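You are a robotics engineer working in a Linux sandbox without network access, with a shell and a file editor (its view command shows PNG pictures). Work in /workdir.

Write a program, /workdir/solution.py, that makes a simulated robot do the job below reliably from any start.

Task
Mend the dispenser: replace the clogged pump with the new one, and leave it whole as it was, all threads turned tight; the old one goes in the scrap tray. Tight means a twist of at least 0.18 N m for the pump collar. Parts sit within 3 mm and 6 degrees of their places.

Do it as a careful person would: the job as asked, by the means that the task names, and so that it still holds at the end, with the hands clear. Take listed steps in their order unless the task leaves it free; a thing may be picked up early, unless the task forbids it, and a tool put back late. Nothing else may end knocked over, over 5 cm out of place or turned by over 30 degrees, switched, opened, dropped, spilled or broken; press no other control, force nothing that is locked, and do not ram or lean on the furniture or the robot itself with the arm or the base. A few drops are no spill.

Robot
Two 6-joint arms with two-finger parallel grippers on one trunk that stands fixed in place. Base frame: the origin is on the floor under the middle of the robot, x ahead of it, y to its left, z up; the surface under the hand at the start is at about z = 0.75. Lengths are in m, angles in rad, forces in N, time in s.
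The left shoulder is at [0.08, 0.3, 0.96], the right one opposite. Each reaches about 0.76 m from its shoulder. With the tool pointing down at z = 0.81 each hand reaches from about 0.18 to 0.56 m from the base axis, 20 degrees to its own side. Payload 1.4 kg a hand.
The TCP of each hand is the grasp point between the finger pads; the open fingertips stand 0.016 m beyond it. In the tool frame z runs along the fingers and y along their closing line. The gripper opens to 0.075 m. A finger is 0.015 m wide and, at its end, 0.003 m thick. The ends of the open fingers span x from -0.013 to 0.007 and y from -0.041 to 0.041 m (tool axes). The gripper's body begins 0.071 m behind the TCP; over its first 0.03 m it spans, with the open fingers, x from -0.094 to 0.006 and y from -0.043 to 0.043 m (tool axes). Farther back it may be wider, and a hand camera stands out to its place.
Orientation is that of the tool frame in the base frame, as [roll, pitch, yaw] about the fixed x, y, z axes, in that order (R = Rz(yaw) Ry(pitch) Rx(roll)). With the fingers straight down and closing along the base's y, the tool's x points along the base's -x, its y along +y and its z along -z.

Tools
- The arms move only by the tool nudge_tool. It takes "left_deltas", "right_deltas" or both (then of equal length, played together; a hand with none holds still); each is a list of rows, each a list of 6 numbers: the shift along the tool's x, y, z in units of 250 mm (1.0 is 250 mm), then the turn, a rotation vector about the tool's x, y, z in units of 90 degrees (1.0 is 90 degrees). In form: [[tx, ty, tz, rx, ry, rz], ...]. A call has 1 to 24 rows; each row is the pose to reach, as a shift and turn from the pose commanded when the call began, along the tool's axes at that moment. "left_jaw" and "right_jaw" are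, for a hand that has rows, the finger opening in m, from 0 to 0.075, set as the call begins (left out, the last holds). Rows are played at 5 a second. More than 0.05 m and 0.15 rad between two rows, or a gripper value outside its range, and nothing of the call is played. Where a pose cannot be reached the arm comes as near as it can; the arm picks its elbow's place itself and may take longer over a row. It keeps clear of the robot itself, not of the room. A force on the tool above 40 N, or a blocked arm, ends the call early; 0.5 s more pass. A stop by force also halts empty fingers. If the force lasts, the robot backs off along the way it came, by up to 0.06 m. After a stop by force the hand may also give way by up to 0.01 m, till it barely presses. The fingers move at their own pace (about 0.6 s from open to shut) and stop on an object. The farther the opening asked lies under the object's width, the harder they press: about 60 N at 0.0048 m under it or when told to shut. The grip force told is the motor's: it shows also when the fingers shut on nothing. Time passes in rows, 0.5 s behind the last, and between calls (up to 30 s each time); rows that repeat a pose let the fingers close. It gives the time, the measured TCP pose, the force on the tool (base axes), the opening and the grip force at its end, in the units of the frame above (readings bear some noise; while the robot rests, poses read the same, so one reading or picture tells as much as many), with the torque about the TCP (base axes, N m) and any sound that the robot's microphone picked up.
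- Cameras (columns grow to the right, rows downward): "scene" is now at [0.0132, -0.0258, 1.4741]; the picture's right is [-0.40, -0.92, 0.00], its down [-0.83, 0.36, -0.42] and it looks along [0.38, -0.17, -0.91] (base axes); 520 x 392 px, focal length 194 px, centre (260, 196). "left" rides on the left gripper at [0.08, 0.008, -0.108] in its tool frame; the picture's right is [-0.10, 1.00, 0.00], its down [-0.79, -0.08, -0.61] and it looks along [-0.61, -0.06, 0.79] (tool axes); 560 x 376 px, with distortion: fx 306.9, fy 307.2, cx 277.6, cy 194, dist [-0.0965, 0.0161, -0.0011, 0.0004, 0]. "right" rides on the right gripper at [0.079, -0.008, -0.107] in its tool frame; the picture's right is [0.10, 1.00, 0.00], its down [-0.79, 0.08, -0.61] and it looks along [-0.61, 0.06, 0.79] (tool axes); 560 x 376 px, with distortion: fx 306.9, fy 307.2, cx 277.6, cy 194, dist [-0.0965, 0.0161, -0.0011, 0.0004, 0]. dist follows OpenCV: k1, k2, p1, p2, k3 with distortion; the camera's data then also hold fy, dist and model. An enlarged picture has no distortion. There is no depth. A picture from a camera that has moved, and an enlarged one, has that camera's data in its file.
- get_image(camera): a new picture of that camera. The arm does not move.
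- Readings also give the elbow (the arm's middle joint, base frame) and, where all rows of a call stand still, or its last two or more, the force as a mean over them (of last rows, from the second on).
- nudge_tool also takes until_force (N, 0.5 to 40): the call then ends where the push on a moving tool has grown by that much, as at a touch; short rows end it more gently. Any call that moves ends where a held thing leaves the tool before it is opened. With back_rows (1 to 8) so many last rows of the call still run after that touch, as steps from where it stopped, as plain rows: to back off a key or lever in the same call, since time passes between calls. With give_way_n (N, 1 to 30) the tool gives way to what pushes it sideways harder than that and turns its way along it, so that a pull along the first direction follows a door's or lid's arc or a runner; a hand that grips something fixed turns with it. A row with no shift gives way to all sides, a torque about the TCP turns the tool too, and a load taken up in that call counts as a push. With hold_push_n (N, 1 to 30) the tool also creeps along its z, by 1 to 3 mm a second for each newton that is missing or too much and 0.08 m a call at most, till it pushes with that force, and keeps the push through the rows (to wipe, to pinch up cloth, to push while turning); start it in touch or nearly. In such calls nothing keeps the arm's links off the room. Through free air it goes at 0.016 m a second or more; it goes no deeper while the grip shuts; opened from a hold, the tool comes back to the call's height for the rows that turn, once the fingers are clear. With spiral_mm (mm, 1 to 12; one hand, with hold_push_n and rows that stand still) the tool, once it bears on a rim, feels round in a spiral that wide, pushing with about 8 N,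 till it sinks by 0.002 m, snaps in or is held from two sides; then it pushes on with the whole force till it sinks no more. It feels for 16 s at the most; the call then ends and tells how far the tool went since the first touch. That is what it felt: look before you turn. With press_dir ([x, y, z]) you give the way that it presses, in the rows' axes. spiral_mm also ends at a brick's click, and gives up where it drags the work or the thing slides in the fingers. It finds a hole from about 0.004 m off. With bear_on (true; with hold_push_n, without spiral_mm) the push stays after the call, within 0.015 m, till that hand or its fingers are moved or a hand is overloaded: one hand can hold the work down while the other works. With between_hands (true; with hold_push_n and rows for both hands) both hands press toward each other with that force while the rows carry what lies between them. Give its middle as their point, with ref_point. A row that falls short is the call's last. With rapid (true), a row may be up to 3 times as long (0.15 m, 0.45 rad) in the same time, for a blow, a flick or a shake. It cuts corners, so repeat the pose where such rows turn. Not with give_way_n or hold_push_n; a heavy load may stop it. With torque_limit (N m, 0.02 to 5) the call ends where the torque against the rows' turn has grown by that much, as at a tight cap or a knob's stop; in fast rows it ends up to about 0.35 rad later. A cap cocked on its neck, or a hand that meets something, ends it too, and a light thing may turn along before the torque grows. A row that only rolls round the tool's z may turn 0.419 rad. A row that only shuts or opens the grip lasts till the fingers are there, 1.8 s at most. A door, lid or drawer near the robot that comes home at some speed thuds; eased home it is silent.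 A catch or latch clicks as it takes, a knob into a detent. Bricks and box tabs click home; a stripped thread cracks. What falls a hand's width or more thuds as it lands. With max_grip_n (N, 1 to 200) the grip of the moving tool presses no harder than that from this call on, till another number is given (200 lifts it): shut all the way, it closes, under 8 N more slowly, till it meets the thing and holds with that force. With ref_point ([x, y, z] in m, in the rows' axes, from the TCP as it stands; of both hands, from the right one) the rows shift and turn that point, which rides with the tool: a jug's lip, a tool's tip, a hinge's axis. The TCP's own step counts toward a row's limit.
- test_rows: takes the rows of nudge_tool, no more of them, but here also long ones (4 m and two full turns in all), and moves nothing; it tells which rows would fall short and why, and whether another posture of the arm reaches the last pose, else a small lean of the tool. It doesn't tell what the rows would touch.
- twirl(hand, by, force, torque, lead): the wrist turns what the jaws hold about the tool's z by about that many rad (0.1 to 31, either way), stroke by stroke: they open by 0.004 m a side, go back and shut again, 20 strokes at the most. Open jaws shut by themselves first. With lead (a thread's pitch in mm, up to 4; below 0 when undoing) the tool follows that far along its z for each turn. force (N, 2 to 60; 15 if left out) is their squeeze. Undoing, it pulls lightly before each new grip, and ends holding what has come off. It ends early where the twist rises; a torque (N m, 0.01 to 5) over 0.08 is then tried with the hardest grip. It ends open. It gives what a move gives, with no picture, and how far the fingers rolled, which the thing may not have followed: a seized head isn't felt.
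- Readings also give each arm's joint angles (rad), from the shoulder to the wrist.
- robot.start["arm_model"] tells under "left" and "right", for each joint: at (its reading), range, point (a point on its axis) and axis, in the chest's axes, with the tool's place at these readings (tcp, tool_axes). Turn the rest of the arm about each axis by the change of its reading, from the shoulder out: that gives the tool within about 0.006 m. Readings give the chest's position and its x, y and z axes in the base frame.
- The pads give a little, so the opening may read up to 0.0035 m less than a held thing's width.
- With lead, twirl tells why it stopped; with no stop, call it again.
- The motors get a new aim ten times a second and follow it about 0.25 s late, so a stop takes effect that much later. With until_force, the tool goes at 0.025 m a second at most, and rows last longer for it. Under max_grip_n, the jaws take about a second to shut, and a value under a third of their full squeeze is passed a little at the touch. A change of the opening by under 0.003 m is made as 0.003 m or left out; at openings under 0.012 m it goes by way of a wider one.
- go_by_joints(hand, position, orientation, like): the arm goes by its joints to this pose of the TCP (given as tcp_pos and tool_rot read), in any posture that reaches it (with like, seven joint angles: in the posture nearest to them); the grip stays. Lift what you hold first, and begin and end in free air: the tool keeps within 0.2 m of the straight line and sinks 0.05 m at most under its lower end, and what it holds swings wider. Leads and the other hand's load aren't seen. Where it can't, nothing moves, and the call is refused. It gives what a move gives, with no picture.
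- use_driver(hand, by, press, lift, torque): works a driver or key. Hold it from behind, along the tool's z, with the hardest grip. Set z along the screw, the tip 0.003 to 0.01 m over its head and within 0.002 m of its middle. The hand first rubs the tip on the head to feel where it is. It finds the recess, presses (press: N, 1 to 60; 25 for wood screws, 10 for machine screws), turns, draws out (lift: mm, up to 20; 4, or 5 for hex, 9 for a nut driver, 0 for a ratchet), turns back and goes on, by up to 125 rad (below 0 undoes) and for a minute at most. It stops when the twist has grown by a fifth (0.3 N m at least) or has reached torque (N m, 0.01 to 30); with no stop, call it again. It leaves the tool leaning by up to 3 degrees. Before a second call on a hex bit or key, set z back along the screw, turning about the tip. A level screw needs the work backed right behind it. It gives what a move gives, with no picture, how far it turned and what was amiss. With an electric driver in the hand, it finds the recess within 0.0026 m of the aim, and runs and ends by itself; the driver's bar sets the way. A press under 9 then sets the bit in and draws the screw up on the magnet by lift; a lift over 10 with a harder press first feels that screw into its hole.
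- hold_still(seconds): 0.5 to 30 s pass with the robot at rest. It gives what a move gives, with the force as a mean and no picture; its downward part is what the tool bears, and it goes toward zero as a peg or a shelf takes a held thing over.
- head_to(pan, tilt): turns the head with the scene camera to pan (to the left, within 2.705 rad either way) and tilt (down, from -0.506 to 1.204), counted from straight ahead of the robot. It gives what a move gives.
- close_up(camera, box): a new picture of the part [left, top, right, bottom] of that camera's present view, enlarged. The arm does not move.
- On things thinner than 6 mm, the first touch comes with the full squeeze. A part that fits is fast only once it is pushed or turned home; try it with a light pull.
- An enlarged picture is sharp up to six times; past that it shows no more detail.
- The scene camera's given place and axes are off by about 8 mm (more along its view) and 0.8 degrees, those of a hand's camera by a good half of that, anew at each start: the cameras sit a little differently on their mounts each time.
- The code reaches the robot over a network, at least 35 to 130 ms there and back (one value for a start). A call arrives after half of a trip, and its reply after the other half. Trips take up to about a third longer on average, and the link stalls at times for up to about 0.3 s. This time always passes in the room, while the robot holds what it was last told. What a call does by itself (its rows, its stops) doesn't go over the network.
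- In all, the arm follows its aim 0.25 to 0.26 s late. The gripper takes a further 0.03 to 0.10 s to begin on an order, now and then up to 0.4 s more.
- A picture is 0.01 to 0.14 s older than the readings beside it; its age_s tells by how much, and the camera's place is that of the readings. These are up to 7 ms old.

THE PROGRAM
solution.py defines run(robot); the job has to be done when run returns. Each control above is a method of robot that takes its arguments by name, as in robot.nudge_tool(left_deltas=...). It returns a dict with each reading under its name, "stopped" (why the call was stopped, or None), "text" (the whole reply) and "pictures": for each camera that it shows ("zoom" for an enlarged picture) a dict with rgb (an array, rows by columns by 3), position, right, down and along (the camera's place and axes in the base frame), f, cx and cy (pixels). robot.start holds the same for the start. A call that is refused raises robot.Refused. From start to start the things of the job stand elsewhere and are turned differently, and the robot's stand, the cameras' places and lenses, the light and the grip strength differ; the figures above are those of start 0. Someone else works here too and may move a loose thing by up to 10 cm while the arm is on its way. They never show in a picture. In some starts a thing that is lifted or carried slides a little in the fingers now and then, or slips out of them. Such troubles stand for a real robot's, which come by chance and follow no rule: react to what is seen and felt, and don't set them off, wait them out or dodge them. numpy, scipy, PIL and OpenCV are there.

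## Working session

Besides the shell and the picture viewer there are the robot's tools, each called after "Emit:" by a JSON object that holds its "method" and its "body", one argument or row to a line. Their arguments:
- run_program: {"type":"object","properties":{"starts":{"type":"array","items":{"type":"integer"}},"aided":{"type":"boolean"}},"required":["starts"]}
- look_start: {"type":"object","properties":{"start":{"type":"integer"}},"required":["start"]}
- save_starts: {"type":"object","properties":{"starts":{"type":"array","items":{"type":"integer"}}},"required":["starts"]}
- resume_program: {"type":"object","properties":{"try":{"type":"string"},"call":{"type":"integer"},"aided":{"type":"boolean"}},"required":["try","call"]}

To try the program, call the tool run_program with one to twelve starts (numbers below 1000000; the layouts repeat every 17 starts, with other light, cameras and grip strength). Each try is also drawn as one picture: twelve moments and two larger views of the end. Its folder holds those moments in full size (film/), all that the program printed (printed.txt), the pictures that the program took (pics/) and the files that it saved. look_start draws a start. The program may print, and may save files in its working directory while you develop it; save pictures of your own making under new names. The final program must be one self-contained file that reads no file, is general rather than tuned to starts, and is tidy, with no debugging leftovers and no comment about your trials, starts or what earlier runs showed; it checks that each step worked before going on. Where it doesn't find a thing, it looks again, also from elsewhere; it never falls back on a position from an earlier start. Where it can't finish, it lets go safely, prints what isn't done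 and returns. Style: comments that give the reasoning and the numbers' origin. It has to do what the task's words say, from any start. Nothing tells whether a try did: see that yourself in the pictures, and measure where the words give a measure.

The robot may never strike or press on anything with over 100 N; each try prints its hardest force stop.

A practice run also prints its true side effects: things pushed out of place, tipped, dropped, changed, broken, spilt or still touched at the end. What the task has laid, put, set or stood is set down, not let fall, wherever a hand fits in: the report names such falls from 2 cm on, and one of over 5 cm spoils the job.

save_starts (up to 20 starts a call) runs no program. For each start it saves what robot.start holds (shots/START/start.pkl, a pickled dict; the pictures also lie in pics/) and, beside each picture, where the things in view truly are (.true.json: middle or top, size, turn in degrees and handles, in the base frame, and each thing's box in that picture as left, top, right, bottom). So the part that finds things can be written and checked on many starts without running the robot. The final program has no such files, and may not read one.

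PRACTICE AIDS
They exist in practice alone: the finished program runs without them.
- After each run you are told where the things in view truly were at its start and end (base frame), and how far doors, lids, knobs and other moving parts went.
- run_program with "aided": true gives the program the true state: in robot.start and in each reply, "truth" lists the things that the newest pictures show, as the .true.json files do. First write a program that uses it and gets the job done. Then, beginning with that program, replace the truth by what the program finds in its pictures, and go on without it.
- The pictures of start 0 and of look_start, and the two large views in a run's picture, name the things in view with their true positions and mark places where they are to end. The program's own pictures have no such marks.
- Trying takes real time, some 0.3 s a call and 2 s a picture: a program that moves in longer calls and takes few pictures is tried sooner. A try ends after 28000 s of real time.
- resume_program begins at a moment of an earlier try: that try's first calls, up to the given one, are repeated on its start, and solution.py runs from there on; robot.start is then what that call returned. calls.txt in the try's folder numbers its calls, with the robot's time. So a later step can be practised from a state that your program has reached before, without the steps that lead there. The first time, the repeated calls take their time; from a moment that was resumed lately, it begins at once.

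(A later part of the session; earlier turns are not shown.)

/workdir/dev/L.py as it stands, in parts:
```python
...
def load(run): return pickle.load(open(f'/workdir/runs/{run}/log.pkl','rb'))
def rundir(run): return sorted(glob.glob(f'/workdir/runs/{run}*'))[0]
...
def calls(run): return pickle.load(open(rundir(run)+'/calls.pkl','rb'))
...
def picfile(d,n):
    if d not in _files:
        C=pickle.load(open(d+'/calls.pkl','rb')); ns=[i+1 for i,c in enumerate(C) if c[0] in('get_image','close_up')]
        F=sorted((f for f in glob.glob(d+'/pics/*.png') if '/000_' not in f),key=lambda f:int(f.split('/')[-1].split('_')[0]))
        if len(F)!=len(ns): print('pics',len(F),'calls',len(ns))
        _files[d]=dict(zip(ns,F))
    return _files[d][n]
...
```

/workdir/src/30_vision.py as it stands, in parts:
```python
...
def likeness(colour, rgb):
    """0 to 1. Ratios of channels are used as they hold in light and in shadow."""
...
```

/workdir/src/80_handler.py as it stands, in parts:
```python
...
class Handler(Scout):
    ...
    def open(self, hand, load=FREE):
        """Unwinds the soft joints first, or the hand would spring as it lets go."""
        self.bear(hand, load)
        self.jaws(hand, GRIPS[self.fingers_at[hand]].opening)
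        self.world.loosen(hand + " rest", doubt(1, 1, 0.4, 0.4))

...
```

```bash
cd /workdir; cat dev/dbg.py dev/wrap.py dev/L.py dev/show.py dev/show2.py dev/resume.py dev/sum.sh dev/lg.sh; ls runs; du -sh runs; df -h . | tail -1
```

```text
import pickle,copy,sys,traceback
np.set_printoptions(precision=2,suppress=True,linewidth=170)
TN={'bottle':'hand wash dispenser','cover':'dust cover','head':'pump head','collar':'pump collar','old pump':'clogged pump','new pump':'new pump','spares':'green spares tray','scrap':'scrap tray'}
def truth_pose(t): return standing(t['centre'],t['yaw']*DEG,t['foot_top_z'][0])
def drawfit(view,fit,text='',sc=1):
    im=cv2.resize(view.rgb,None,fx=sc,fy=sc,interpolation=cv2.INTER_CUBIC)
    if hasattr(fit,'marks'):
        for u,g in zip(fit.where,fit.good): cv2.circle(im,tuple(int(round(v)) for v in (u+.5)*sc-.5),1,(0,255,0) if g else (255,0,255),-1)
    cv2.putText(im,text,(3,im.shape[0]-6),0,0.42,(255,255,0),1,cv2.LINE_AA)
    return im
def tile(ims,cols,out='/workdir/m.png'):
    h=max(i.shape[0] for i in ims);w=max(i.shape[1] for i in ims)
    W=np.zeros((h*((len(ims)+cols-1)//cols),w*cols,3),np.uint8)
    for k,i in enumerate(ims): W[h*(k//cols):h*(k//cols)+i.shape[0],w*(k%cols):w*(k%cols)+i.shape[1]]=i
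    cv2.imwrite(out,W[...,::-1])
_Fit_init=Fit.__init__
def _fi(self,view,bodies,scene,z,*a,**k):
    _Fit_init(self,view,bodies,scene,z,*a,**k)
    if hasattr(self,'marks'): self.where=self.marks.pixels(scene(self.z)[0])
Fit.__init__=_fi
def shares(fit): return ' '.join('%s %.2f/%d'%(n,fit.share[n],fit.count[n]) for n in fit.share)
class Log:
    """dev only: logs every call, and world + picture at each match."""
    lines=[]; looks=[]; calls=[]; truth={}; n=0; pic=None; tag=''
    @classmethod
    def say(c,*a):
        c.lines.append(' '.join(str(x) for x in a)); open('log.txt','w').write('\n'.join(c.lines)+'\n')
    @classmethod
    def save(c): pickle.dump(c.states,open('states.pkl','wb')); pickle.dump(c.looks,open('looks.pkl','wb')); pickle.dump(c.calls,open('calls.pkl','wb'))
def extra(r): return ' | '.join(l for l in r['text'].split('\n') if l.strip() and not any(l.startswith(k) for k in('t:','left_','right_','chest','head pan','left joints','right joints','truth')))[:400]
if 'Rig' in globals():
    _call=Rig.call
    def _c(self,name,**kw):
        r=_call(self,name,**kw); Log.n+=1
        Log.calls.append((name,kw,{a:b for a,b in r.items() if a not in('pictures','arm_model')}))
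        if r.get('truth'):
            for t in r['truth']: Log.truth[t['name']]=dict(t,n=Log.n)
        for k,p in (r.get('pictures') or {}).items():
            Log.pic=dict({a:b for a,b in p.items() if a!='rgb'},file='%03d_%s.png'%(Log.n,k))
        if name not in('get_image','close_up'):
            h=kw.get('hand') or ('right' if 'right_deltas' in kw else 'left')
            o={k:(np.round(v,3).tolist() if not isinstance(v,(str,bool)) else v) for k,v in kw.items() if 'deltas' not in k and k!='hand'}
            d=kw.get(h+'_deltas')
            if h+'_tcp_pos' in r:
                Log.say(' #%d t%.0f %s %s'%(Log.n,r['t'],name[:5],h[0]),'' if d is None else '%dx%s'%(len(d),np.round(np.array(d[-1])*[250,250,250,90,90,90],1).tolist()),o or '','p',np.round(self.world.place(h)*1e3,1).tolist(),'F',r[h+'_contact_force'],'Mz',r[h+'_moment'][2],'w %.1f g %.0f'%(r[h+'_width']*1e3,r[h+'_grip_force']),extra(r))
        return r
    Rig.call=_c
    _match=World.match
    def _m(self,camera,view,names,*a,**k):
        st={k_:copy.deepcopy(v) for k_,v in self.__dict__.items() if k_ not in('chains','readings')}
        st['readings']={a_:b for a_,b in self.readings.items() if a_ not in('pictures','truth','arm_model','text')}
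        if Log.pic: Log.looks.append(dict(n=Log.n,tag=Log.tag,camera=camera,names=list(names),pic=Log.pic,state=st,truth=dict(Log.truth)))
        fit,basis=_match(self,camera,view,names,*a,**k)
        if Log.pic: Log.say(' #%d look %s x%.1f z2 %.0f'%(Log.n,camera,view.f/307,fit.z@fit.z),shares(fit))
        return fit,basis
    World.match=_m
def tell(rig,*names):
    for n in names:
        t=Log.truth.get(TN[n]); s='    = %s'%n
        if n in rig.world.things:
            T=rig.world.pose(n); s+=' est %s yaw %.0f tilt %.1f'%(np.round(T[:3,3]*1e3,1).tolist(),yaw_of(T)/DEG,tilt_of(T)/DEG)
        if t: s+=' TRUE(#%d) %s z %s yaw %s tilt %s'%(t['n'],t['centre'],t['foot_top_z'],t['yaw'],t['tilt'])
        Log.say(s)

def state_of(m):
    w={k:v for k,v in m.world.__dict__.items() if k not in('chains','readings')}
    w['chains']={h:c.__dict__ for h,c in m.world.chains.items()}
    w['readings']={a:b for a,b in m.world.readings.items() if a not in('pictures','truth','arm_model','text')}
    own={k:v for k,v in m.__dict__.items() if k not in('robot','world','space','lenses','rise','survey')}
    return dict(world=w,own=own,maps=(m.space.to_edge.astype(np.float16),m.space.to_clutter.astype(np.float16)),lenses={c:(v.f,v.centre,v.size) for c,v in m.lenses.items()},n=Log.n)
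def restore(robot,S):
    m=Mender.__new__(Mender); m.robot=robot; m.__dict__.update(S['own']); w=m.world=World.__new__(World); w.__dict__.update(S['world']); w.chains={}
    for h,d in S['world']['chains'].items(): w.chains[h]=Chain.__new__(Chain); w.chains[h].__dict__.update(d)
    m.space=Space(w); m.space.to_edge,m.space.to_clutter=[a.astype(float) for a in S['maps']]; m.lenses={}
    for c,(f,ce,si) in S['lenses'].items(): v=m.lenses[c]=View.__new__(View); v.f,v.centre,v.size=f,ce,si
    Log.base=S['n']+S.get('base',0)
    return m
Log.states={}; Log.base=0; Log.depth=0
def _step(name):
    f=getattr(Mender,name)
    def g(self,*a,**k):
        if name=='steady' and self.steadied or name=='release' and not self.steadied: return f(self,*a,**k)
        label=name+' '+' '.join(x for x in a if isinstance(x,str))
        Log.say('>>',label,'@%d'%Log.n,'t%.0f'%self.world.readings.get('t',0)); Log.states.setdefault(Log.n,pickle.dumps(dict(state_of(self),base=Log.base)))
        if name=='withdraw': Log.say('!! TROUBLE',sys.exc_info()[1],[(t.name,t.lineno) for t in traceback.extract_tb(sys.exc_info()[2])if t.name not in('g','_c')][2:])
        r=f(self,*a,**k)
        if name in('survey',): tell(self,'bottle','spares','scrap')
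        if name in('carry_bottle','steady'): tell(self,'bottle')
        if name in('park','check_seat','take_off'): tell(self,a[0])
        return r
    setattr(Mender,name,g)
if 'Mender' in globals():
    for _n in('survey','carry_bottle','steady','take_off','park','scrap_old_pump','put_on','screw_on','release','fetch','line_up','withdraw','check_seat','set_down','unscrew'):
        if hasattr(Mender,_n): _step(_n)

if 'Mender' in globals():
    _put=World.put
    def _p(self,name,parent,T,sigma):
        if sigma is World.SEATED and name in self.things and self.parent(name)=='bottle' and Log.n: Log.say('SEATED',name,untwist(inv(T)@self.between('bottle',name))*[1e3,1e3,1e3,57,57,57])
        _put(self,name,parent,T,sigma)
    World.put=_p
_run=run
def run(robot):
    try: _run(robot)
    except Exception:
        import traceback; Log.say(traceback.format_exc()); print(traceback.format_exc()[-600:])
    finally: Log.save()
import sys,pickle,json,glob,time,copy
for f in sorted(glob.glob('/workdir/src/[1-8]*.py')): exec(compile(open(f).read(),f,'exec'))
exec(compile(open('/workdir/dev/dbg.py').read(),'dbg.py','exec'))
def load(run): return pickle.load(open(f'/workdir/runs/{run}/log.pkl','rb'))
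def rundir(run): return sorted(glob.glob(f'/workdir/runs/{run}*'))[0]
start0=pickle.load(open('/workdir/shots/0/start.pkl','rb'))
def looks(run):
    d=rundir(run); L=pickle.load(open(d+'/looks.pkl','rb'))
    for e in L: e['dir']=d
    return {e['n']:e for e in L[::-1]}
def view_of(e): return View(dict(e['pic'],rgb=cv2.imread(e['dir']+'/pics/'+e['pic']['file'])[...,::-1]))
def world_of(e):
    w=World.__new__(World); w.__dict__.update(copy.deepcopy(e['state']))
    w.chains={h:Chain(start0['arm_model'][h],np.array(start0['chest position'])) for h in HANDS}
    return w
def calls(run): return pickle.load(open(rundir(run)+'/calls.pkl','rb'))
_files={}
def picfile(d,n):
    if d not in _files:
        C=pickle.load(open(d+'/calls.pkl','rb')); ns=[i+1 for i,c in enumerate(C) if c[0] in('get_image','close_up')]
        F=sorted((f for f in glob.glob(d+'/pics/*.png') if '/000_' not in f),key=lambda f:int(f.split('/')[-1].split('_')[0]))
        if len(F)!=len(ns): print('pics',len(F),'calls',len(ns))
        _files[d]=dict(zip(ns,F))
    return _files[d][n]
def view_of(e): return View(dict(e['pic'],rgb=cv2.imread(picfile(e['dir'],e['n']))[...,::-1]))
from L import *
# show.py RUN COLS n n n... : re-fit those looks with the present code and draw
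L=looks(sys.argv[1]); ims=[]
for a in sys.argv[3:]:
    raw=a.endswith('r'); n=int(a.rstrip('r'))
    if n not in L or raw:
        ims.append(cv2.imread(picfile(rundir(sys.argv[1]),n))[...,::-1].copy()); cv2.putText(ims[-1],str(n),(3,370),0,.42,(255,255,0),1,cv2.LINE_AA); continue
    e=L[n]; w=world_of(e); v=view_of(e); fit,basis=w.match(e['camera'],v,e['names'])
    ims.append(drawfit(v,fit,'%d z2 %.0f '%(n,fit.z@fit.z)+shares(fit)))
tile(ims,int(sys.argv[2]))
from L import *
# show2.py COLS RUN:n ... : best of all logged hypotheses at those looks
ims=[]
for a in sys.argv[2:]:
    run,n=a.split(':'); d=rundir(run); E=[dict(e,dir=d) for e in pickle.load(open(d+'/looks.pkl','rb')) if e['n']==int(n)]
    if not E: ims.append(cv2.imread(picfile(d,int(n)))[...,::-1].copy()); continue
    v=view_of(E[0]); fits=[world_of(e).match(e['camera'],v,e['names'])[0] for e in E]; fit=max(fits,key=lambda f:f.score)
    print(a,[(round(f.score),round(float(f.found),2)) for f in fits if f.score>-1e9])
    ims.append(drawfit(v,fit,'%s z2 %.0f '%(n,fit.z@fit.z)+shares(fit)))
sc=float(__import__('os').environ.get('SC',.8)); tile([cv2.resize(i,None,fx=sc,fy=sc,interpolation=cv2.INTER_AREA) for i in ims],int(sys.argv[1]))
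# resume.py RUN N [body.py]: dev build that goes on from the state saved at call N of RUN
import sys,pickle,glob,base64,zlib,subprocess
d=sorted(glob.glob(f'/workdir/runs/{sys.argv[1]}*'))[0]; S=pickle.load(open(d+'/states.pkl','rb'))[int(sys.argv[2])]
body=open(sys.argv[3]).read() if len(sys.argv)>3 else 'def go(m):\n    m.rise=lambda:0; s=m.survey\n    def first(): m.survey=s\n    m.survey=first; m.work()\n'
open('/workdir/dev/_resume.py','w').write(f"\nimport base64,zlib\nSTATE=pickle.loads(zlib.decompress(base64.b64decode({base64.b64encode(zlib.compress(S))!r})))\n{body}\ndef run(robot): go(restore(robot,STATE))\n")
subprocess.run(['/workdir/build.sh','dev','dev/_resume.py']); s=pickle.loads(S); print(d.split('/')[-1],'call',s['n']+s['base'])
#!/bin/bash
# sum.sh RUN : troubles, sounds and seats of all tries of a run
for d in /workdir/runs/$1*; do echo "== $(basename $d) $(grep -c . $d/calls.txt) calls"; grep -E '^!!|heard|Error|stopped|out of reach' $d/log.txt | grep -Ev 'heard: (pop|snap) *$' | sed -e 's/, /,/g; s/\.0,/,/g' | cut -c1-${2:-260} | head -${3:-8}; done
#!/bin/bash
# lg.sh RUN FROM TO [grep -v pattern]: compact log lines of calls FROM..TO
awk -v a=$2 -v b=$3 '{if(match($0,/^ #[0-9]+/)){n=substr($0,3,RLENGTH-2)+0}; if(n>=a&&n<=b)print}' /workdir/runs/$1*/log.txt | grep -Ev "${4:-zzzz}" | sed -e 's/, /,/g; s/\.0,/,/g; s/\.0\]/]/g; s/ nudge / /; s/^ *//' | cut -c1-330
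002_start1
003_start1
004_start1
005_start1
006_start1
006_start6
007_start6
008_start6
009_start6
010_start6
011_start6
012_start6
013_start6
014_start6
015_start17
015_start26
015_start27
015_start28
015_start31
015_start33
016_start9
017_start6
018_start6
019_start6
020_start0
020_start1
020_start2
020_start3
642M	runs
/dev/vda        252G  2.1G   80G   3% /
```

```bash
cd /workdir; dev/sum.sh 020 220 6; grep -n '>>' runs/020_start3/log.txt | head -30; cd dev; SC=0.7 python3 show2.py 3 020_start1:79 020_start1:123 020_start1:165 020_start2:14 020_start2:18 020_start2:21
```

```text
== 020_start0 664 calls
!! TROUBLE the scrap is not to be seen []
!! TROUBLE the jaws read 58 mm on the bottle [('put_on',1633),('steady',1439),('take_bottle',1417),('take',1222),('shut',1227)]
== 020_start1 184 calls
!! TROUBLE the jaws read 30 mm on the head [('take_off',1482),('take',1222),('shut',1227)]
!! TROUBLE the jaws read 30 mm on the head [('take_off',1482),('take',1222),('shut',1227)]
 #175 t249 nudge l 1x[-1.3,2.6,11.5,-0.1,0.1,0.4]  p [363.8,145.9,933.8] F [0.4,0.2,1.1] Mz -0.02 w 39.8 g 0 stops so far: 1,the hardest at 41 N | stopped in row 1 (left hand): the force on the tool passed its limit at 4
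!! TROUBLE the left hand was stopped: stopped in row 1 (left hand): the force on the tool passed its limit at 41 N (the readings are from after the stop); the commanded pose is now the measured one [('take_off',1482),('t
!! TROUBLE something holds the right hand back [('rest',1164),('travel',1007)]
== 020_start2 51 calls
!! TROUBLE the jaws read 59 mm on the bottle [('take_off',1476),('steady',1437),('carry_bottle',1425),('take_bottle',1417),('take',1222),('shut',1227)]
!! TROUBLE the scrap is not to be seen []
!! TROUBLE the scrap is not to be seen []
!! TROUBLE the scrap is not to be seen []
== 020_start3 256 calls
!! TROUBLE the scrap is not to be seen []
 #237 t356 nudge r 6x[-79.7,-29.7,16.2,-2.4,12,19.4]  p [496.1,-432.2,872.7] F [2.3,0,0.7] Mz -0.01 w 7.5 g 32 right hand out of reach,approached as far as the arm can: row 4 (row 4: joint 4 at its end (1 is at the shoul
!! TROUBLE the right hand was stopped: out of reach [('scrap_old_pump',1539),('bring',1268),('travel',1005),('move',987),('play',967)]
 #238 t356 nudge r 2x[3.8,-0.2,-19,-0.1,0.1,-0.0]  p [494.7,-431.8,873.0] F [-0.1,-0.4,-0.4] Mz 0.0 w 7.5 g 33 right hand out of reach,approached as far as the arm can: row 1 (row 1: joint 4 at its end (1 is at the shoul
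 #246 t368 nudge r 13x[-163,86.5,208.1,5.1,35.2,44.2]  p [478.1,-460.4,875.1] F [3.2,-0.7,0.7] Mz 0.0 w 7.8 g 32 right hand out of reach,approached as far as the arm can: row 11 (row 11: joint 4 at its end (1 is at the s
!! TROUBLE the right hand was stopped: out of reach [('scrap_old_pump',1539),('bring',1268),('travel',1005),('move',987),('play',967)]
3:>> survey  @2 t3
25:>> withdraw  @9 t9
27:>> survey  @9 t9
52:>> take_off cover @16 t16
53:>> steady  @16 t16
54:>> carry_bottle  @16 t16
69:>> set_down right @30 t43
118:>> park cover @73 t96
119:>> set_down left @73 t96
134:>> take_off head @86 t114
157:>> park head @102 t135
158:>> set_down left @102 t135
180:>> take_off collar @116 t155
181:>> unscrew  @116 t155
272:>> park collar @205 t302
273:>> set_down left @205 t302
288:>> scrap_old_pump  @218 t321
290:>> release  @219 t325
316:>> withdraw  @237 t356
319:>> survey  @238 t356
344:>> scrap_old_pump  @245 t361
346:>> withdraw  @246 t368
349:>> survey  @247 t369
374:>> scrap_old_pump  @254 t374
376:>> withdraw  @255 t381
020_start1:79 [(170, 0.85), (168, 0.84), (175, 0.87), (168, 0.83)]
020_start1:123 [(175, 0.84), (172, 0.83), (170, 0.82), (170, 0.82)]
020_start1:165 [(174, 0.84), (174, 0.85), (172, 0.85), (169, 0.83)]
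020_start2:14 [(59, 0.49), (58, 0.49), (62, 0.47)]
020_start2:18 [(58, 0.37), (83, 0.55), (78, 0.52)]
020_start2:21 [(58, 0.38), (64, 0.45), (77, 0.54)]
```

View /workdir/m.png

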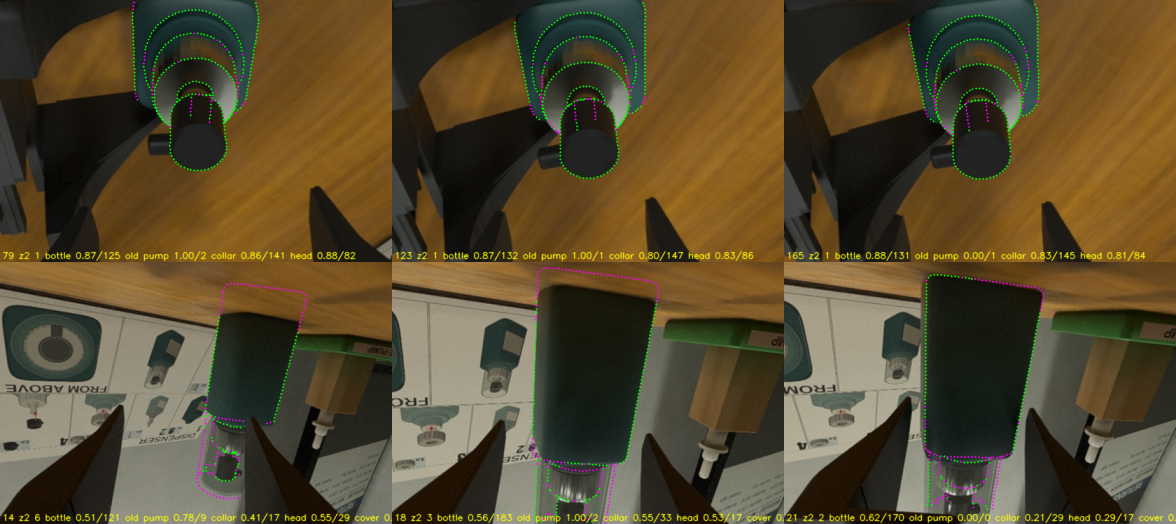

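```bash
cd /workdir/dev; cat > c1.py <<'E'
from L import *
def prof(run,n,p0,p1,k=14):
    im=cv2.GaussianBlur(cv2.imread(picfile(rundir(run),n))[...,::-1].astype(np.float32),(0,0),1.2)
    print(run,n)
    for t in np.linspace(0,1,k):
        x,y=np.round(np.array(p0)*(1-t)+np.array(p1)*t).astype(int); r,g,b=im[y,x]+4
        print('  ',x,y,im[y,x].round(),'rg %.2f gb %.2f'%(np.log(r/g),np.log(g/b)),'teal %.2f wood %.2f'%(likeness('teal',im[y,x]),likeness('wood',im[y,x])))
prof('020_start2',18,(290,15),(280,260),12)
prof('020_start2',14,(385,45),(360,220),8)
E
python3 c1.py
```

```text
020_start2 18
   290 15 [111.  74.  31.] rg 0.38 gb 0.80 teal 0.00 wood 0.86
   289 37 [79. 56. 24.] rg 0.33 gb 0.77 teal 0.01 wood 0.82
   288 60 [24. 23. 10.] rg 0.03 gb 0.69 teal 0.20 wood 0.08
   287 82 [23. 24. 11.] rg -0.04 gb 0.62 teal 0.42 wood 0.01
   286 104 [22. 23. 11.] rg -0.05 gb 0.55 teal 0.72 wood 0.01
   285 126 [22. 24. 14.] rg -0.06 gb 0.46 teal 0.93 wood 0.00
   285 149 [21. 25. 16.] rg -0.15 gb 0.40 teal 0.96 wood 0.00
   284 171 [20. 27. 17.] rg -0.26 gb 0.40 teal 0.78 wood 0.00
   283 193 [18. 26. 18.] rg -0.29 gb 0.31 teal 0.95 wood 0.00
   282 215 [17. 25. 17.] rg -0.33 gb 0.29 teal 0.93 wood 0.00
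   281 238 [19. 28. 23.] rg -0.31 gb 0.17 teal 1.00 wood 0.00
   280 260 [22. 32. 28.] rg -0.33 gb 0.11 teal 0.99 wood 0.00
020_start2 14
   385 45 [122.  81.  27.] rg 0.39 gb 1.02 teal 0.00 wood 0.99
   381 70 [112.  76.  29.] rg 0.37 gb 0.88 teal 0.00 wood 0.95
   378 95 [23. 23. 11.] rg -0.01 gb 0.56 teal 0.71 wood 0.02
   374 120 [21. 25. 15.] rg -0.13 gb 0.40 teal 0.97 wood 0.00
   371 145 [22. 29. 21.] rg -0.24 gb 0.26 teal 0.99 wood 0.00
   367 170 [23. 34. 27.] rg -0.35 gb 0.22 teal 0.98 wood 0.00
   364 195 [23. 36. 30.] rg -0.40 gb 0.16 teal 0.98 wood 0.00
   360 220 [28. 32. 26.] rg -0.11 gb 0.20 teal 0.84 wood 0.00
```

```bash
cd /workdir/dev; grep -n '>>' ../runs/020_start0/log.txt | tr '\n' ' ' | sed 's/[0-9]*:>>//g'; echo; grep -n '>>' ../runs/017_start6/log.txt | tr '\n' ' ' | sed 's/[0-9]*:>>//g'; echo;  grep -n '>>' ../runs/019_start6/log.txt | tr '\n' ' ' | sed 's/[0-9]*:>>//g'; echo; cat sf.py | head -60
```

```text
 survey  @2 t3  withdraw  @9 t9  survey  @9 t9  take_off cover @16 t15  steady  @16 t15  carry_bottle  @16 t15  set_down left @30 t44  park cover @75 t111  set_down left @75 t111  take_off head @89 t133  park head @105 t152  set_down left @105 t152  take_off collar @118 t173  unscrew  @118 t173  park collar @217 t325  set_down left @217 t325  scrap_old_pump  @230 t346  release  @231 t352  put_on new pump @266 t392  steady  @266 t392  withdraw  @277 t411  survey  @280 t415  put_on new pump @288 t424  steady  @288 t424  fetch new pump @305 t453  line_up new pump @317 t467  check_seat new pump @362 t504  put_on collar @364 t504  fetch collar @364 t504  line_up collar @375 t517  screw_on  @409 t547  check_seat collar @538 t708  put_on head @540 t708  fetch head @540 t708  line_up head @551 t722  check_seat head @575 t746  put_on cover @577 t746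  fetch cover @577 t746  line_up cover @591 t762  check_seat cover @628 t802  release  @631 t808  carry_bottle  @634 t813  set_down right @648 t827 
 survey  @2 t3  take_off cover @9 t9  steady  @9 t9  carry_bottle  @9 t9  set_down right @26 t38  park cover @66 t87  set_down left @66 t87  take_off head @79 t104  park head @95 t125  set_down left @95 t125  take_off collar @109 t144  unscrew  @109 t144  park collar @207 t301  set_down left @207 t301  scrap_old_pump  @221 t320  release  @222 t324  put_on new pump @259 t371  steady  @259 t371  fetch new pump @272 t390  line_up new pump @287 t407  put_on collar @333 t445  fetch collar @333 t445  line_up collar @349 t462  screw_on  @379 t489 
 put_on collar @0 t445  fetch collar @0 t445  line_up collar @16 t462  screw_on  @46 t489  put_on head @187 t679  fetch head @187 t679  line_up head @198 t694  put_on cover @228 t723  fetch cover @228 t723  line_up cover @244 t742  release  @291 t794  carry_bottle  @294 t800  set_down right @305 t810 
from L import *
from scipy.optimize import least_squares
def polydist(P,pts):
    """signed distance of pts to closed convex polygon P"""
    c=P.astype(np.float32).reshape(-1,1,2)
    return np.array([-cv2.pointPolygonTest(c,(float(a),float(b)),True) for a,b in pts])
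def shapefit(items,make,p0,sig,reaches=(5,4,3,2,2),prior=doubt(3,3,2,2),draw=True):
    """items: (view, T camera<-thing, screens). make(p)->solids"""
    keys=list(sig); p=dict(p0); X=[np.zeros(6) for _ in items]
    for reach in reaches:
        data=[]; S=make(p)
        for (v,T,scr),x in zip(items,X):
            fr={'a':T@twist(x)}; m=Marks(v,{'a':S},fr,scr,gap=3); e,s=m.edges(fr,reach)
            idx=np.array([[k for k,q in enumerate(S) if q is so][0] for so in m.solid]); ok=s>.2
            loop=np.full(len(idx),-1)
            for i in np.where(m.crease)[0]:
                so=m.solid[i]; loop[i]=np.argmin([norm(so.points[l]-m.points[i]).min() for l in so.loops])
            data.append((e[ok],s[ok],idx[ok],loop[ok]))
        def res(u):
            q=dict(p0); q.update({k:p0[k]+sig[k]*u[i] for i,k in enumerate(keys)}); S=make(q); out=[u]
            for j,((v,T,scr),(e,s,idx,loop)) in enumerate(zip(items,data)):
                Tx=T@twist(prior*u[len(keys)+6*j:][:6])
                for k,l in sorted(set(zip(idx,loop))):
                    px=v.pixels(apply(Tx,S[k].points)); P=cv2.convexHull(px.astype(np.float32))[:,0] if l<0 else px[S[k].loops[l]]
                    w=(idx==k)&(loop==l); d=polydist(P,e[w]); c=max(reach/3,.7)
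                    out.append(s[w]*np.sign(d)*c*np.sqrt(np.log1p((d/c)**2))/1.5)
            return np.concatenate(out)
        u0=np.r_[[(p[k]-p0[k])/sig[k] for k in keys],np.concatenate([x/prior for x in X])]
        def jac(u):
            r=res(u); return np.stack([(res(u+.02*e)-r)/.02 for e in np.eye(len(u))],-1)
        r=least_squares(res,u0,jac,max_nfev=5); u=r.x
        p.update({k:p0[k]+sig[k]*u[i] for i,k in enumerate(keys)}); X=[prior*u[len(keys)+6*j:][:6] for j in range(len(items))]
    C=np.linalg.inv(r.jac.T@r.jac)
    print(' '.join('%s=%.2f(%.2f)'%(k,p[k],sig[k]*C[i,i]**.5) for i,k in enumerate(keys)))
    ims=[]
    for (v,T,scr),x in zip(items,X):
        fr={'a':T@twist(x)}; m=Marks(v,{'a':make(p)},fr,scr,gap=4); im=v.rgb.copy()
        for a in m.pixels(fr): im[int(round(a[1])),int(round(a[0]))]=(0,255,0)
        ims.append(im)
    return p,X,ims
def screens_of(w,cam):
    eye=inv(w.camera(cam)); fixed=[]
    for hand in HANDS:
        T=eye@w.pose(hand); fixed+=[(s,T) for s in PALM[:1]]
        fixed+=[(s,F) for side,F in w.finger_frames(hand,T).items() for s in FINGERS[side]]
    return fixed
def item(run,n,name,names=None):
    e=looks(run)[n]; w=world_of(e); v=view_of(e); fit,b=w.match(e['camera'],v,names or e['names']); w.accept(fit,b)
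    return v,inv(w.camera(e['camera']))@w.pose(name),screens_of(w,e['camera'])
```

```bash
cd /workdir/dev; cat > raw.py <<'E'
# raw.py COLS SCALE RUN:n ... : raw pictures
import sys,pickle,glob,cv2,numpy as np
def pf(run,n):
    d=sorted(glob.glob(f'/workdir/runs/{run}*'))[0]
    C=pickle.load(open(d+'/calls.pkl','rb')); ns=[i+1 for i,c in enumerate(C) if c[0] in('get_image','close_up')]
    F=sorted((f for f in glob.glob(d+'/pics/*.png') if '/000_' not in f),key=lambda f:int(f.split('/')[-1].split('_')[0]))
    k=min(range(len(ns)),key=lambda i:abs(ns[i]-n-.1)); return F[k],ns[k]
ims=[];sc=float(sys.argv[2]);cols=int(sys.argv[1])
for a in sys.argv[3:]:
    run,n=a.split(':'); f,n=pf(run,int(n)); im=cv2.imread(f); im=(255*(im/255.)**.7).astype(np.uint8); im=cv2.resize(im,None,fx=sc,fy=sc,interpolation=cv2.INTER_AREA)
    cv2.putText(im,'%s:%d %s'%(run[-8:],n,f.split('_')[-1][:-4]),(3,im.shape[0]-5),0,.38,(0,255,255),1,cv2.LINE_AA); ims.append(im)
h=max(i.shape[0] for i in ims);w=max(i.shape[1] for i in ims)
W=np.zeros((h*((len(ims)+cols-1)//cols),w*cols,3),np.uint8)
for k,i in enumerate(ims): W[h*(k//cols):h*(k//cols)+i.shape[0],w*(k%cols):w*(k%cols)+i.shape[1]]=i
cv2.imwrite('/workdir/m.png',W)
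E
../dev/lg.sh 020_start0 89 118 'nudge' | cut -c1-150 | head -30; python3 raw.py 4 0.55 020_start0:92 020_start0:97 020_start0:105 020_start0:115 020_start0:117 020_start0:543 020_start0:557 020_start0:558 020_start0:576 020_start0:577 020_start3:89 020_start3:115
```

```text
#89 look left x1.7 z2 0 cover 0.84/188
= cover est [370.9,310.8,750] yaw -73 tilt 0.0 TRUE(#89) [0.369,0.306,0.789] z [0.75,0.828] yaw -75.0 tilt 0
>> take_off head @89 t133
#91 look left x1.9 z2 1 bottle 0.41/33 old pump 0.67/6 collar 0.88/90 head 0.72/69
#91 look left x1.9 z2 1 bottle 0.38/36 old pump 0.57/7 collar 0.96/90 head 0.70/69
#91 look left x1.9 z2 1 bottle 0.26/36 old pump 0.67/6 collar 0.92/90 head 0.77/70
#92 look left x2.3 z2 1 bottle 0.44/43 old pump 0.78/9 collar 0.85/109 head 0.70/86
#92 look left x2.3 z2 1 bottle 0.44/43 old pump 0.78/9 collar 0.85/109 head 0.67/83
#92 look left x2.3 z2 1 bottle 0.44/43 old pump 0.78/9 collar 0.85/109 head 0.76/79
#92 look left x2.3 z2 1 bottle 0.44/43 old pump 0.78/9 collar 0.86/109 head 0.68/81
#94 look left x1.8 z2 0 bottle 0.63/94 old pump 0.00/2 collar 0.87/122 head 0.74/68
#96 look left x2.9 z2 3 bottle 0.48/79 old pump 0.43/7 collar 0.78/170 head 0.76/114
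#96 look left x2.9 z2 1 bottle 0.49/78 old pump 0.57/7 collar 0.79/170 head 0.78/114
#96 look left x2.9 z2 0 bottle 0.48/78 old pump 0.57/7 collar 0.79/170 head 0.78/114
#99 look left x2.8 z2 0 bottle 0.35/46 old pump 0.77/13 collar 0.74/145 head 0.77/127
#99 look left x2.8 z2 0 bottle 0.42/46 old pump 0.71/14 collar 0.73/146 head 0.87/127
#99 look left x2.8 z2 0 bottle 0.35/46 old pump 0.71/14 collar 0.72/144 head 0.87/126
#105 look left x2.8 z2 1 head 0.85/72
= head est [371.4,85.7,924.5] yaw 121 tilt 0.8 TRUE(#105) [0.362,0.079,0.936] z [0.925,0.947] yaw -47.0 tilt 1
>> park head @105 t152
>> set_down left @105 t152
#107 look left x2.8 z2 0 head 0.82/72
#116 look left x2.8 z2 0 head 0.83/127
#118 look left x2.9 z2 0 head 0.85/111
= head est [311.6,235,750] yaw 76 tilt 0.0 TRUE(#118) [0.303,0.233,0.761] z [0.75,0.772] yaw -92.0 tilt 0
>> take_off collar @118 t173
>> unscrew  @118 t173
```

View /workdir/m.png

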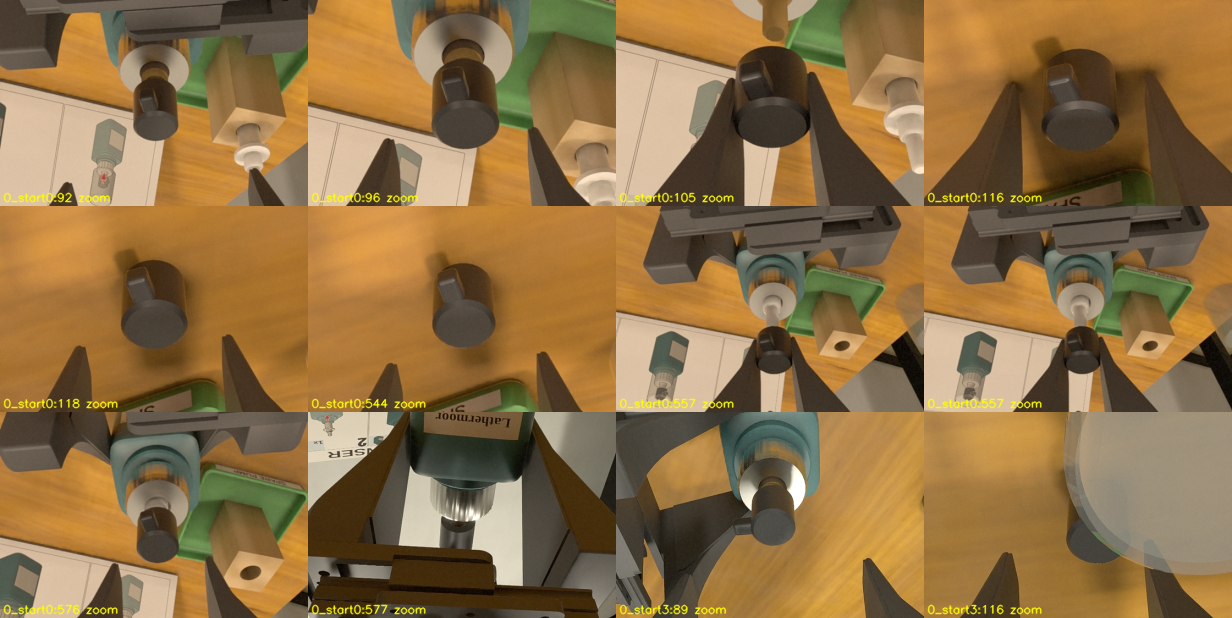

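```bash
cd /workdir/dev; grep -E '^    =|SEATED' ../runs/020_start0/log.txt | cut -c1-170; cat > y1.py <<'E'
from L import *
C=calls(sys.argv[1]); last={}
for i,(name,kw,r) in enumerate(C):
    for t in r.get('truth') or []:
        if t['name'] in sys.argv[2:]:
            if last.get(t['name'])!=t['yaw']: print(i+1,t['name'][:9],t['yaw'],t['centre'],end=' | ')
            last[t['name']]=t['yaw']
E
python3 y1.py 020_start0 'hand wash dispenser' 'pump head'
```

```text
    = bottle est [385.3, -122.3, 750.0] yaw -56 tilt 0.0 TRUE(#16) [0.384, -0.127, 0.81] z [0.75, 0.871] yaw -57.0 tilt 0
    = spares est [422.9, 200.3, 750.0] yaw 8 tilt 0.0 TRUE(#16) [0.422, 0.195, 0.793] z [0.75, 0.836] yaw -82.0 tilt 0
    = scrap est [345.9, -349.1, 750.0] yaw 53 tilt 0.0 TRUE(#16) [0.345, -0.354, 0.759] z [0.75, 0.768] yaw -127.0 tilt 0
    = bottle est [366.1, 83.0, 750.0] yaw -62 tilt 0.0 TRUE(#46) [0.365, 0.082, 0.81] z [0.75, 0.871] yaw -62.0 tilt 0
    = bottle est [371.2, 83.5, 750.0] yaw -60 tilt 0.0 TRUE(#60) [0.364, 0.083, 0.81] z [0.75, 0.871] yaw -62.0 tilt 0
    = cover est [373.6, 83.5, 926.4] yaw -59 tilt 1.3 TRUE(#75) [0.368, 0.081, 0.965] z [0.926, 1.005] yaw -62.0 tilt 1
    = cover est [370.9, 310.8, 750.0] yaw -73 tilt 0.0 TRUE(#89) [0.369, 0.306, 0.789] z [0.75, 0.828] yaw -75.0 tilt 0
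    = head est [371.4, 85.7, 924.5] yaw 121 tilt 0.8 TRUE(#105) [0.362, 0.079, 0.936] z [0.925, 0.947] yaw -47.0 tilt 1
    = head est [311.6, 235.0, 750.0] yaw 76 tilt 0.0 TRUE(#118) [0.303, 0.233, 0.761] z [0.75, 0.772] yaw -92.0 tilt 0
    = collar est [374.0, 76.8, 918.0] yaw -60 tilt 1.6 TRUE(#217) [0.368, 0.076, 0.927] z [0.916, 0.939] yaw 25.0 tilt 2
    = collar est [265.0, 201.8, 750.0] yaw -166 tilt 0.0 TRUE(#230) [0.259, 0.202, 0.76] z [0.75, 0.771] yaw -74.0 tilt 0
    = bottle est [367.7, 85.5, 750.0] yaw -64 tilt 0.0 TRUE(#288) [0.364, 0.081, 0.81] z [0.75, 0.871] yaw -62.0 tilt 0
    = spares est [425.2, 199.7, 750.0] yaw 8 tilt 0.0 TRUE(#288) [0.422, 0.195, 0.793] z [0.75, 0.836] yaw -82.0 tilt 0
    = scrap est [349.0, -350.1, 750.0] yaw 53 tilt 0.0 TRUE(#288) [0.345, -0.354, 0.759] z [0.75, 0.768] yaw -127.0 tilt 0
    = bottle est [370.4, 80.9, 750.0] yaw -62 tilt 0.0 TRUE(#305) [0.365, 0.08, 0.811] z [0.75, 0.871] yaw -62.0 tilt 0
SEATED new pump [ 1.03 -0.16  0.27 -0.34  0.25 49.33]
    = new pump est [369.2, 81.3, 771.0] yaw -62 tilt 0.0 TRUE(#364) [0.366, 0.078, 0.839] z [0.771, 0.907] yaw -102.0 tilt 0
SEATED collar [  -0.13   -0.09   -0.09    0.52   -0.06 -124.02]
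    = collar est [370.9, 80.1, 857.0] yaw -64 tilt 0.0 TRUE(#540) [0.365, 0.079, 0.868] z [0.857, 0.878] yaw -110.0 tilt 0
SEATED head [-0.51 -1.08 -0.86  0.03  0.16 -0.43]
    = head est [371.4, 80.0, 893.0] yaw 117 tilt 0.0 TRUE(#577) [0.362, 0.076, 0.904] z [0.893, 0.915] yaw -50.0 tilt 0
SEATED cover [ -0.29  -0.46  -1.79  -0.11  -0.35 -76.85]
    = cover est [372.0, 80.2, 845.0] yaw -61 tilt 0.1 TRUE(#630) [0.365, 0.079, 0.884] z [0.845, 0.923] yaw -140.0 tilt 0
    = bottle est [391.3, -123.7, 750.0] yaw -56 tilt 0.0 TRUE(#662) [0.384, -0.127, 0.81] z [0.75, 0.871] yaw -57.0 tilt 0
1 hand wash -57.0 [0.384, -0.127, 0.81] | 1 pump head -57.0 [0.38, -0.129, 0.904] | 31 hand wash -63.0 [0.362, 0.081, 0.826] | 31 pump head -63.0 [0.359, 0.077, 0.919] | 41 hand wash -62.0 [0.365, 0.082, 0.81] | 41 pump head -60.0 [0.361, 0.08, 0.904] | 74 pump head -51.0 [0.361, 0.081, 0.904] | 101 pump head -47.0 [0.36, 0.08, 0.904] | 106 pump head -92.0 [0.303, 0.235, 0.778] | 522 hand wash -63.0 [0.365, 0.079, 0.811] | 523 hand wash -62.0 [0.365, 0.079, 0.81] | 534 hand wash -63.0 [0.366, 0.079, 0.811] | 552 pump head -51.0 [0.364, 0.076, 0.934] | 573 pump head -50.0 [0.362, 0.076, 0.904] | 632 hand wash -62.0 [0.365, 0.078, 0.811] | 649 hand wash -57.0 [0.379, -0.129, 0.827] | 649 pump head -45.0 [0.377, -0.132, 0.921] | 651 pump head -44.0 [0.377, -0.133, 0.92] | 653 pump head -45.0 [0.377, -0.133, 0.912] | 654 hand wash -58.0 [0.38, -0.131, 0.814] | 655 hand wash -57.0 [0.379, -0.129, 0.811] | 
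```

```bash
cd /workdir; dev/lg.sh 020_start1 172 190 'look' | cut -c1-250; python3 - <<'E'
import pickle
C=pickle.load(open('/workdir/runs/020_start1/calls.pkl','rb'))
print(C[174][2]['text'][:1500])
E
```

```text
#172 t246 l 1x[-1,0.3,16.9,-0.2,0.2,0.2]  p [368.9,142.5,929.7] F [-1.7,2.3,19.6] Mz -0.03 w 39.8 g 0 
#173 t247 l 1x[-0.1,1.3,16.3,0.8,0.4,0.4]  p [369.7,142.6,929.1] F [-0.9,1.8,27.8] Mz 0.05 w 39.8 g 1 
#174 t248 l 1x[0.1,0.9,15.6,0.1,0.9,0.3]  p [367.7,142.3,924.7] F [-3.5,3.7,32.4] Mz -0.04 w 39.8 g 1 
#175 t249 l 1x[-1.3,2.6,11.5,-0.1,0.1,0.4]  p [363.8,145.9,933.8] F [0.4,0.2,1.1] Mz -0.02 w 39.8 g 0 stops so far: 1,the hardest at 41 N | stopped in row 1 (left hand): the force on the tool passed its limit at 41 N (the readings are from after the 
>> withdraw  @175 t249
!! TROUBLE the left hand was stopped: stopped in row 1 (left hand): the force on the tool passed its limit at 41 N (the readings are from after the stop); the commanded pose is now the measured one [('take_off',1482),('take',1221),('settle',1000),('m
#176 t249 l 1x[0.1,-0.1,-0,0,-0,-0]  p [367.6,143.9,933.7] F [-0.2,0.6,0.6] Mz 0.0 w 39.8 g 0 stops so far: 1,the hardest at 41 N
#177 t250 l 1x[0,0,0,0,0,0] {'left_jaw': 0.04} p [367.5,143.8,933.6] F [0,-0.1,1.1] Mz -0.01 w 39.8 g 0 stops so far: 1,the hardest at 41 N
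#178 t252 l 6x[0.4,0.4,-38.7,-0.4,-1,0.1]  p [367.1,147.8,961.5] F [0.1,0.3,-0.3] Mz -0.03 w 39.8 g 0 stops so far: 1,the hardest at 41 N
#179 t254 r 10x[-57.5,6,4.4,-0.1,-9.3,5.4]  p [353.6,131.7,838.5] F [0.5,-0.2,-4.1] Mz -0.01 w 57.0 g 35 stops so far: 1,the hardest at 41 N
#180 t256 r 1x[0,0,0,0,0,0] {'right_jaw': 0.075} p [357.9,140.3,858.1] F [0.4,0.9,-2.8] Mz 0.03 w 75.0 g 0 stops so far: 1,the hardest at 41 N
#181 t258 r 7x[-28.9,5.5,-35.1,-0.5,-5.9,3.9]  p [331.2,128.4,906.5] F [1.3,-0.4,-0.6] Mz -0.01 w 75.0 g 0 stops so far: 1,the hardest at 41 N
>> survey  @181 t258
#182 t261 l 15x[260.1,61.6,-58.8,-21.8,-11.4,-82.5]  p [264.2,415.5,989.3] F [-0.6,-0.3,0] Mz 0.03 w 39.8 g 0 stops so far: 1,the hardest at 41 N
#183 t267 r 24x[-117.3,-417.1,-363.9,54,52.4,33.1]  p [255.3,-422.8,950.6] F [-1,1.3,-2.6] Mz -0.01 w 75.0 g 0 stops so far: 1,the hardest at 41 N
#184 t268 r 3x[0,0,0,0,0,0]  p [255.2,-422.9,950.8] F [-0.1,0.7,-0.6] Mz 0.02 w 75.0 g 0 stops so far: 1,the hardest at 41 N
>> withdraw  @184 t268
!! TROUBLE something holds the right hand back [('rest',1164),('travel',1007)]
t: 248.6
left_tcp_pos: [0.3528, 0.1672, 0.9292]
left_tool_rot: [-3.088, 0.106, 2.239]
left_contact_force: [0.4, 0.2, 1.1]
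left_moment: [0.02, 0.06, -0.02]
left_width: 0.0398
left_grip_force: 0.1
left_joint angles: [0.438, 0.286, 0.0, 1.686, 1.098, 1.477, -0.464]
left_elbow: [0.1461, 0.26, 1.2129]
right_tcp_pos: [0.336, 0.1483, 0.8385]
right_tool_rot: [-2.967, 1.389, -2.336]
right_contact_force: [0.3, 0.0, 1.0]
right_moment: [-0.08, 0.01, 0.04]
right_width: 0.0573
right_grip_force: 34.8
right_joint angles: [1.176, 0.757, 0.0, 2.155, -1.133, 2.108, 0.077]
right_elbow: [0.138, -0.1142, 1.152]
left joints allow a turn about the tool's z of: [1.571, -2.618]
chest position: [0.0, 0.0001, 0.96]
chest axes: [[1.0, 0.0, 0.0], [0.0, 1.0, 0.0], [0.0, 0.0, 1.0]]
head pan, tilt: [0.0, 1.098]
stops so far: 1, the hardest at 41 N
stopped in row 1 (left hand): the force on the tool passed its limit at 41 N (the readings are from after the stop); the commanded pose is now the measured one
```

```bash
cd /workdir; python3 - <<'E'
import pickle
C=pickle.load(open('/workdir/runs/020_start3/calls.pkl','rb'))
for i in (236,237,245): print(i+1,C[i][2]['stopped'],C[i][2]['text'].split('head pan')[1][:700]); print(C[i][2]['right_joint angles'])
s=pickle.load(open('/workdir/shots/0/start.pkl','rb')); print(s['arm_model']['right']['range'])
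E
dev/lg.sh 020_start3 218 240 'look' | cut -c1-170
```

```text
237 None , tilt: [0.002, 1.1]
[-0.433, 1.079, 0.0, 0.67, 1.531, 1.414, 0.846]
238 None , tilt: [0.002, 1.1]
[-0.433, 1.08, 0.0, 0.668, 1.538, 1.415, 0.846]
246 None , tilt: [0.002, 1.1]
[-0.49, 1.054, 0.0, 0.702, 1.529, 1.445, 0.759]
[[-2.58309, 3.01942], [-1.53589, 2.05949], [0.0, 0.0], [0.03491, 3.05433], [-1.53589, 1.53589], [0.03491, 3.10669], [-2.05949, 2.05949]]
= collar est [401.2,223.7,750] yaw -45 tilt 0.0 TRUE(#218) [0.4,0.218,0.76] z [0.75,0.771] yaw -97.0 tilt 0
>> scrap_old_pump  @218 t321
#219 t325 l 17x[101.8,206.6,-197.7,-4.7,-25.9,-21.2]  p [259.4,419.2,998.6] F [0.4,0.2,-0.8] Mz 0.04 w 48.0 g 0 
>> release  @219 t325
#220 t328 r 10x[-55.6,8.3,4.9,-0.9,-9.5,4.5]  p [340.4,136,828.4] F [0,-1.2,0.7] Mz 0.05 w 57.3 g 34 
#221 t329 r 1x[0,0,0,0,0,0] {'right_jaw': 0.075} p [340.9,135.8,828.4] F [0.3,0,1.1] Mz -0.02 w 75.0 g 0 
#222 t331 r 7x[0.3,0,-40.1,-0.2,-0.3,0.2]  p [309.6,111.4,832.3] F [0.3,0.3,-0.5] Mz -0.01 w 75.0 g 0 
#223 t333 r 7x[-87.4,-35.8,-55.1,-22.7,9.7,-6.2] {'right_jaw': 0.024} p [307.5,61.7,931.5] F [-0.8,0,-1.5] Mz -0.03 w 24.6 g 0 
#225 t336 r 6x[-1.9,-3,48.4,2.2,-0.1,1.1] {'right_jaw': 0.024} p [330.9,98.8,915.2] F [-0.5,-1.4,-0.4] Mz 0.05 w 24.6 g 0 
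#227 t338 r 2x[-1.7,1.7,17,-0.3,0.2,0]  p [339.6,113.8,911.9] F [-1.4,-2.2,-1.4] Mz 0.05 w 24.6 g 0 
#229 t340 r 1x[1.2,0.4,2.6,-0.9,0.8,-0.1]  p [340,116.1,909] F [-2.1,-1.9,1.5] Mz -0.03 w 24.6 g 0 
#230 t341 r 6x[-2.7,-1.4,27.6,-0,0.1,0.1]  p [354.4,138.3,900.6] F [-0.6,-0.3,-0.5] Mz -0.02 w 24.6 g 0 
#232 t343 r 1x[0.5,-0.1,1.7,-2.2,-1.3,-1]  p [355.1,139,901.5] F [-0.7,-1.5,1.4] Mz -0.02 w 24.6 g 0 
#233 t345 r 1x[0,0,0,0,0,0] {'max_grip_n': 15,'right_jaw': 0.0} p [354.9,138.4,899.7] F [-0.6,0.2,1] Mz -0.02 w 7.5 g 32 
#234 t348 r 14x[-104.1,5.3,-43.1,0.1,-0,-0.1]  p [355.3,138.3,1004.8] F [-0.2,0.4,-0.4] Mz -0.02 w 7.5 g 32 
#236 t354 r 24x[233.5,-344.8,-310.6,67.7,41.7,101.1]  p [477.7,-357.3,888.5] F [-4.9,1,-2.1] Mz 0.06 w 7.5 g 32 
#237 t356 r 6x[-79.7,-29.7,16.2,-2.4,12,19.4]  p [496.1,-432.2,872.7] F [2.3,0,0.7] Mz -0.01 w 7.5 g 32 right hand out of reach,approached as far as the arm can: row 4 (r
>> withdraw  @237 t356
!! TROUBLE the right hand was stopped: out of reach [('scrap_old_pump',1539),('bring',1268),('travel',1005),('move',987),('play',967)]
#238 t356 r 2x[3.8,-0.2,-19,-0.1,0.1,-0]  p [494.7,-431.8,873] F [-0.1,-0.4,-0.4] Mz 0.0 w 7.5 g 33 right hand out of reach,approached as far as the arm can: row 1 (row 1
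>> survey  @238 t356
#239 t357 l 1x[0.1,0.1,0,-0,-0,0]  p [259.2,419,998.4] F [-0.5,-0.2,0.1] Mz 0.01 w 48.0 g 0 
#240 t360 r 12x[101.5,-220.8,-98.9,-5.3,-32.7,-41.9]  p [260.7,-419.3,1000.6] F [0.8,-0.3,-0.3] Mz -0.02 w 7.5 g 32 
```

```bash
cd /workdir; python3 - <<'E'
import pickle
C=pickle.load(open('/workdir/runs/020_start3/calls.pkl','rb'))
r=C[236][2]; print([l for l in r['text'].split('\n') if 'reach' in l]); print([k for k in r if not k.startswith(('left','right'))]); print([k for k in r if k.startswith('right')])
E
grep -h -i 'heard' runs/0*/log.txt | grep -o 'heard.*' | sort | uniq -c | sort -rn | head
```

```text
['right hand out of reach, approached as far as the arm can: row 4 (row 4: joint 4 at its end (1 is at the shoulder); short by 0.01 m and 0.052 rad)']
['stopped', 'text', 't', 'chest position', 'chest axes', 'head pan, tilt', 'truth']
['right_tcp_pos', 'right_tool_rot', 'right_contact_force', 'right_moment', 'right_width', 'right_grip_force', 'right_joint angles', 'right_elbow', 'right hand out of reach, approached as far as the arm can', "right joints allow a turn about the tool's z of"]
      9 heard: pop
      2 heard: snap
      1 heard: thud
```

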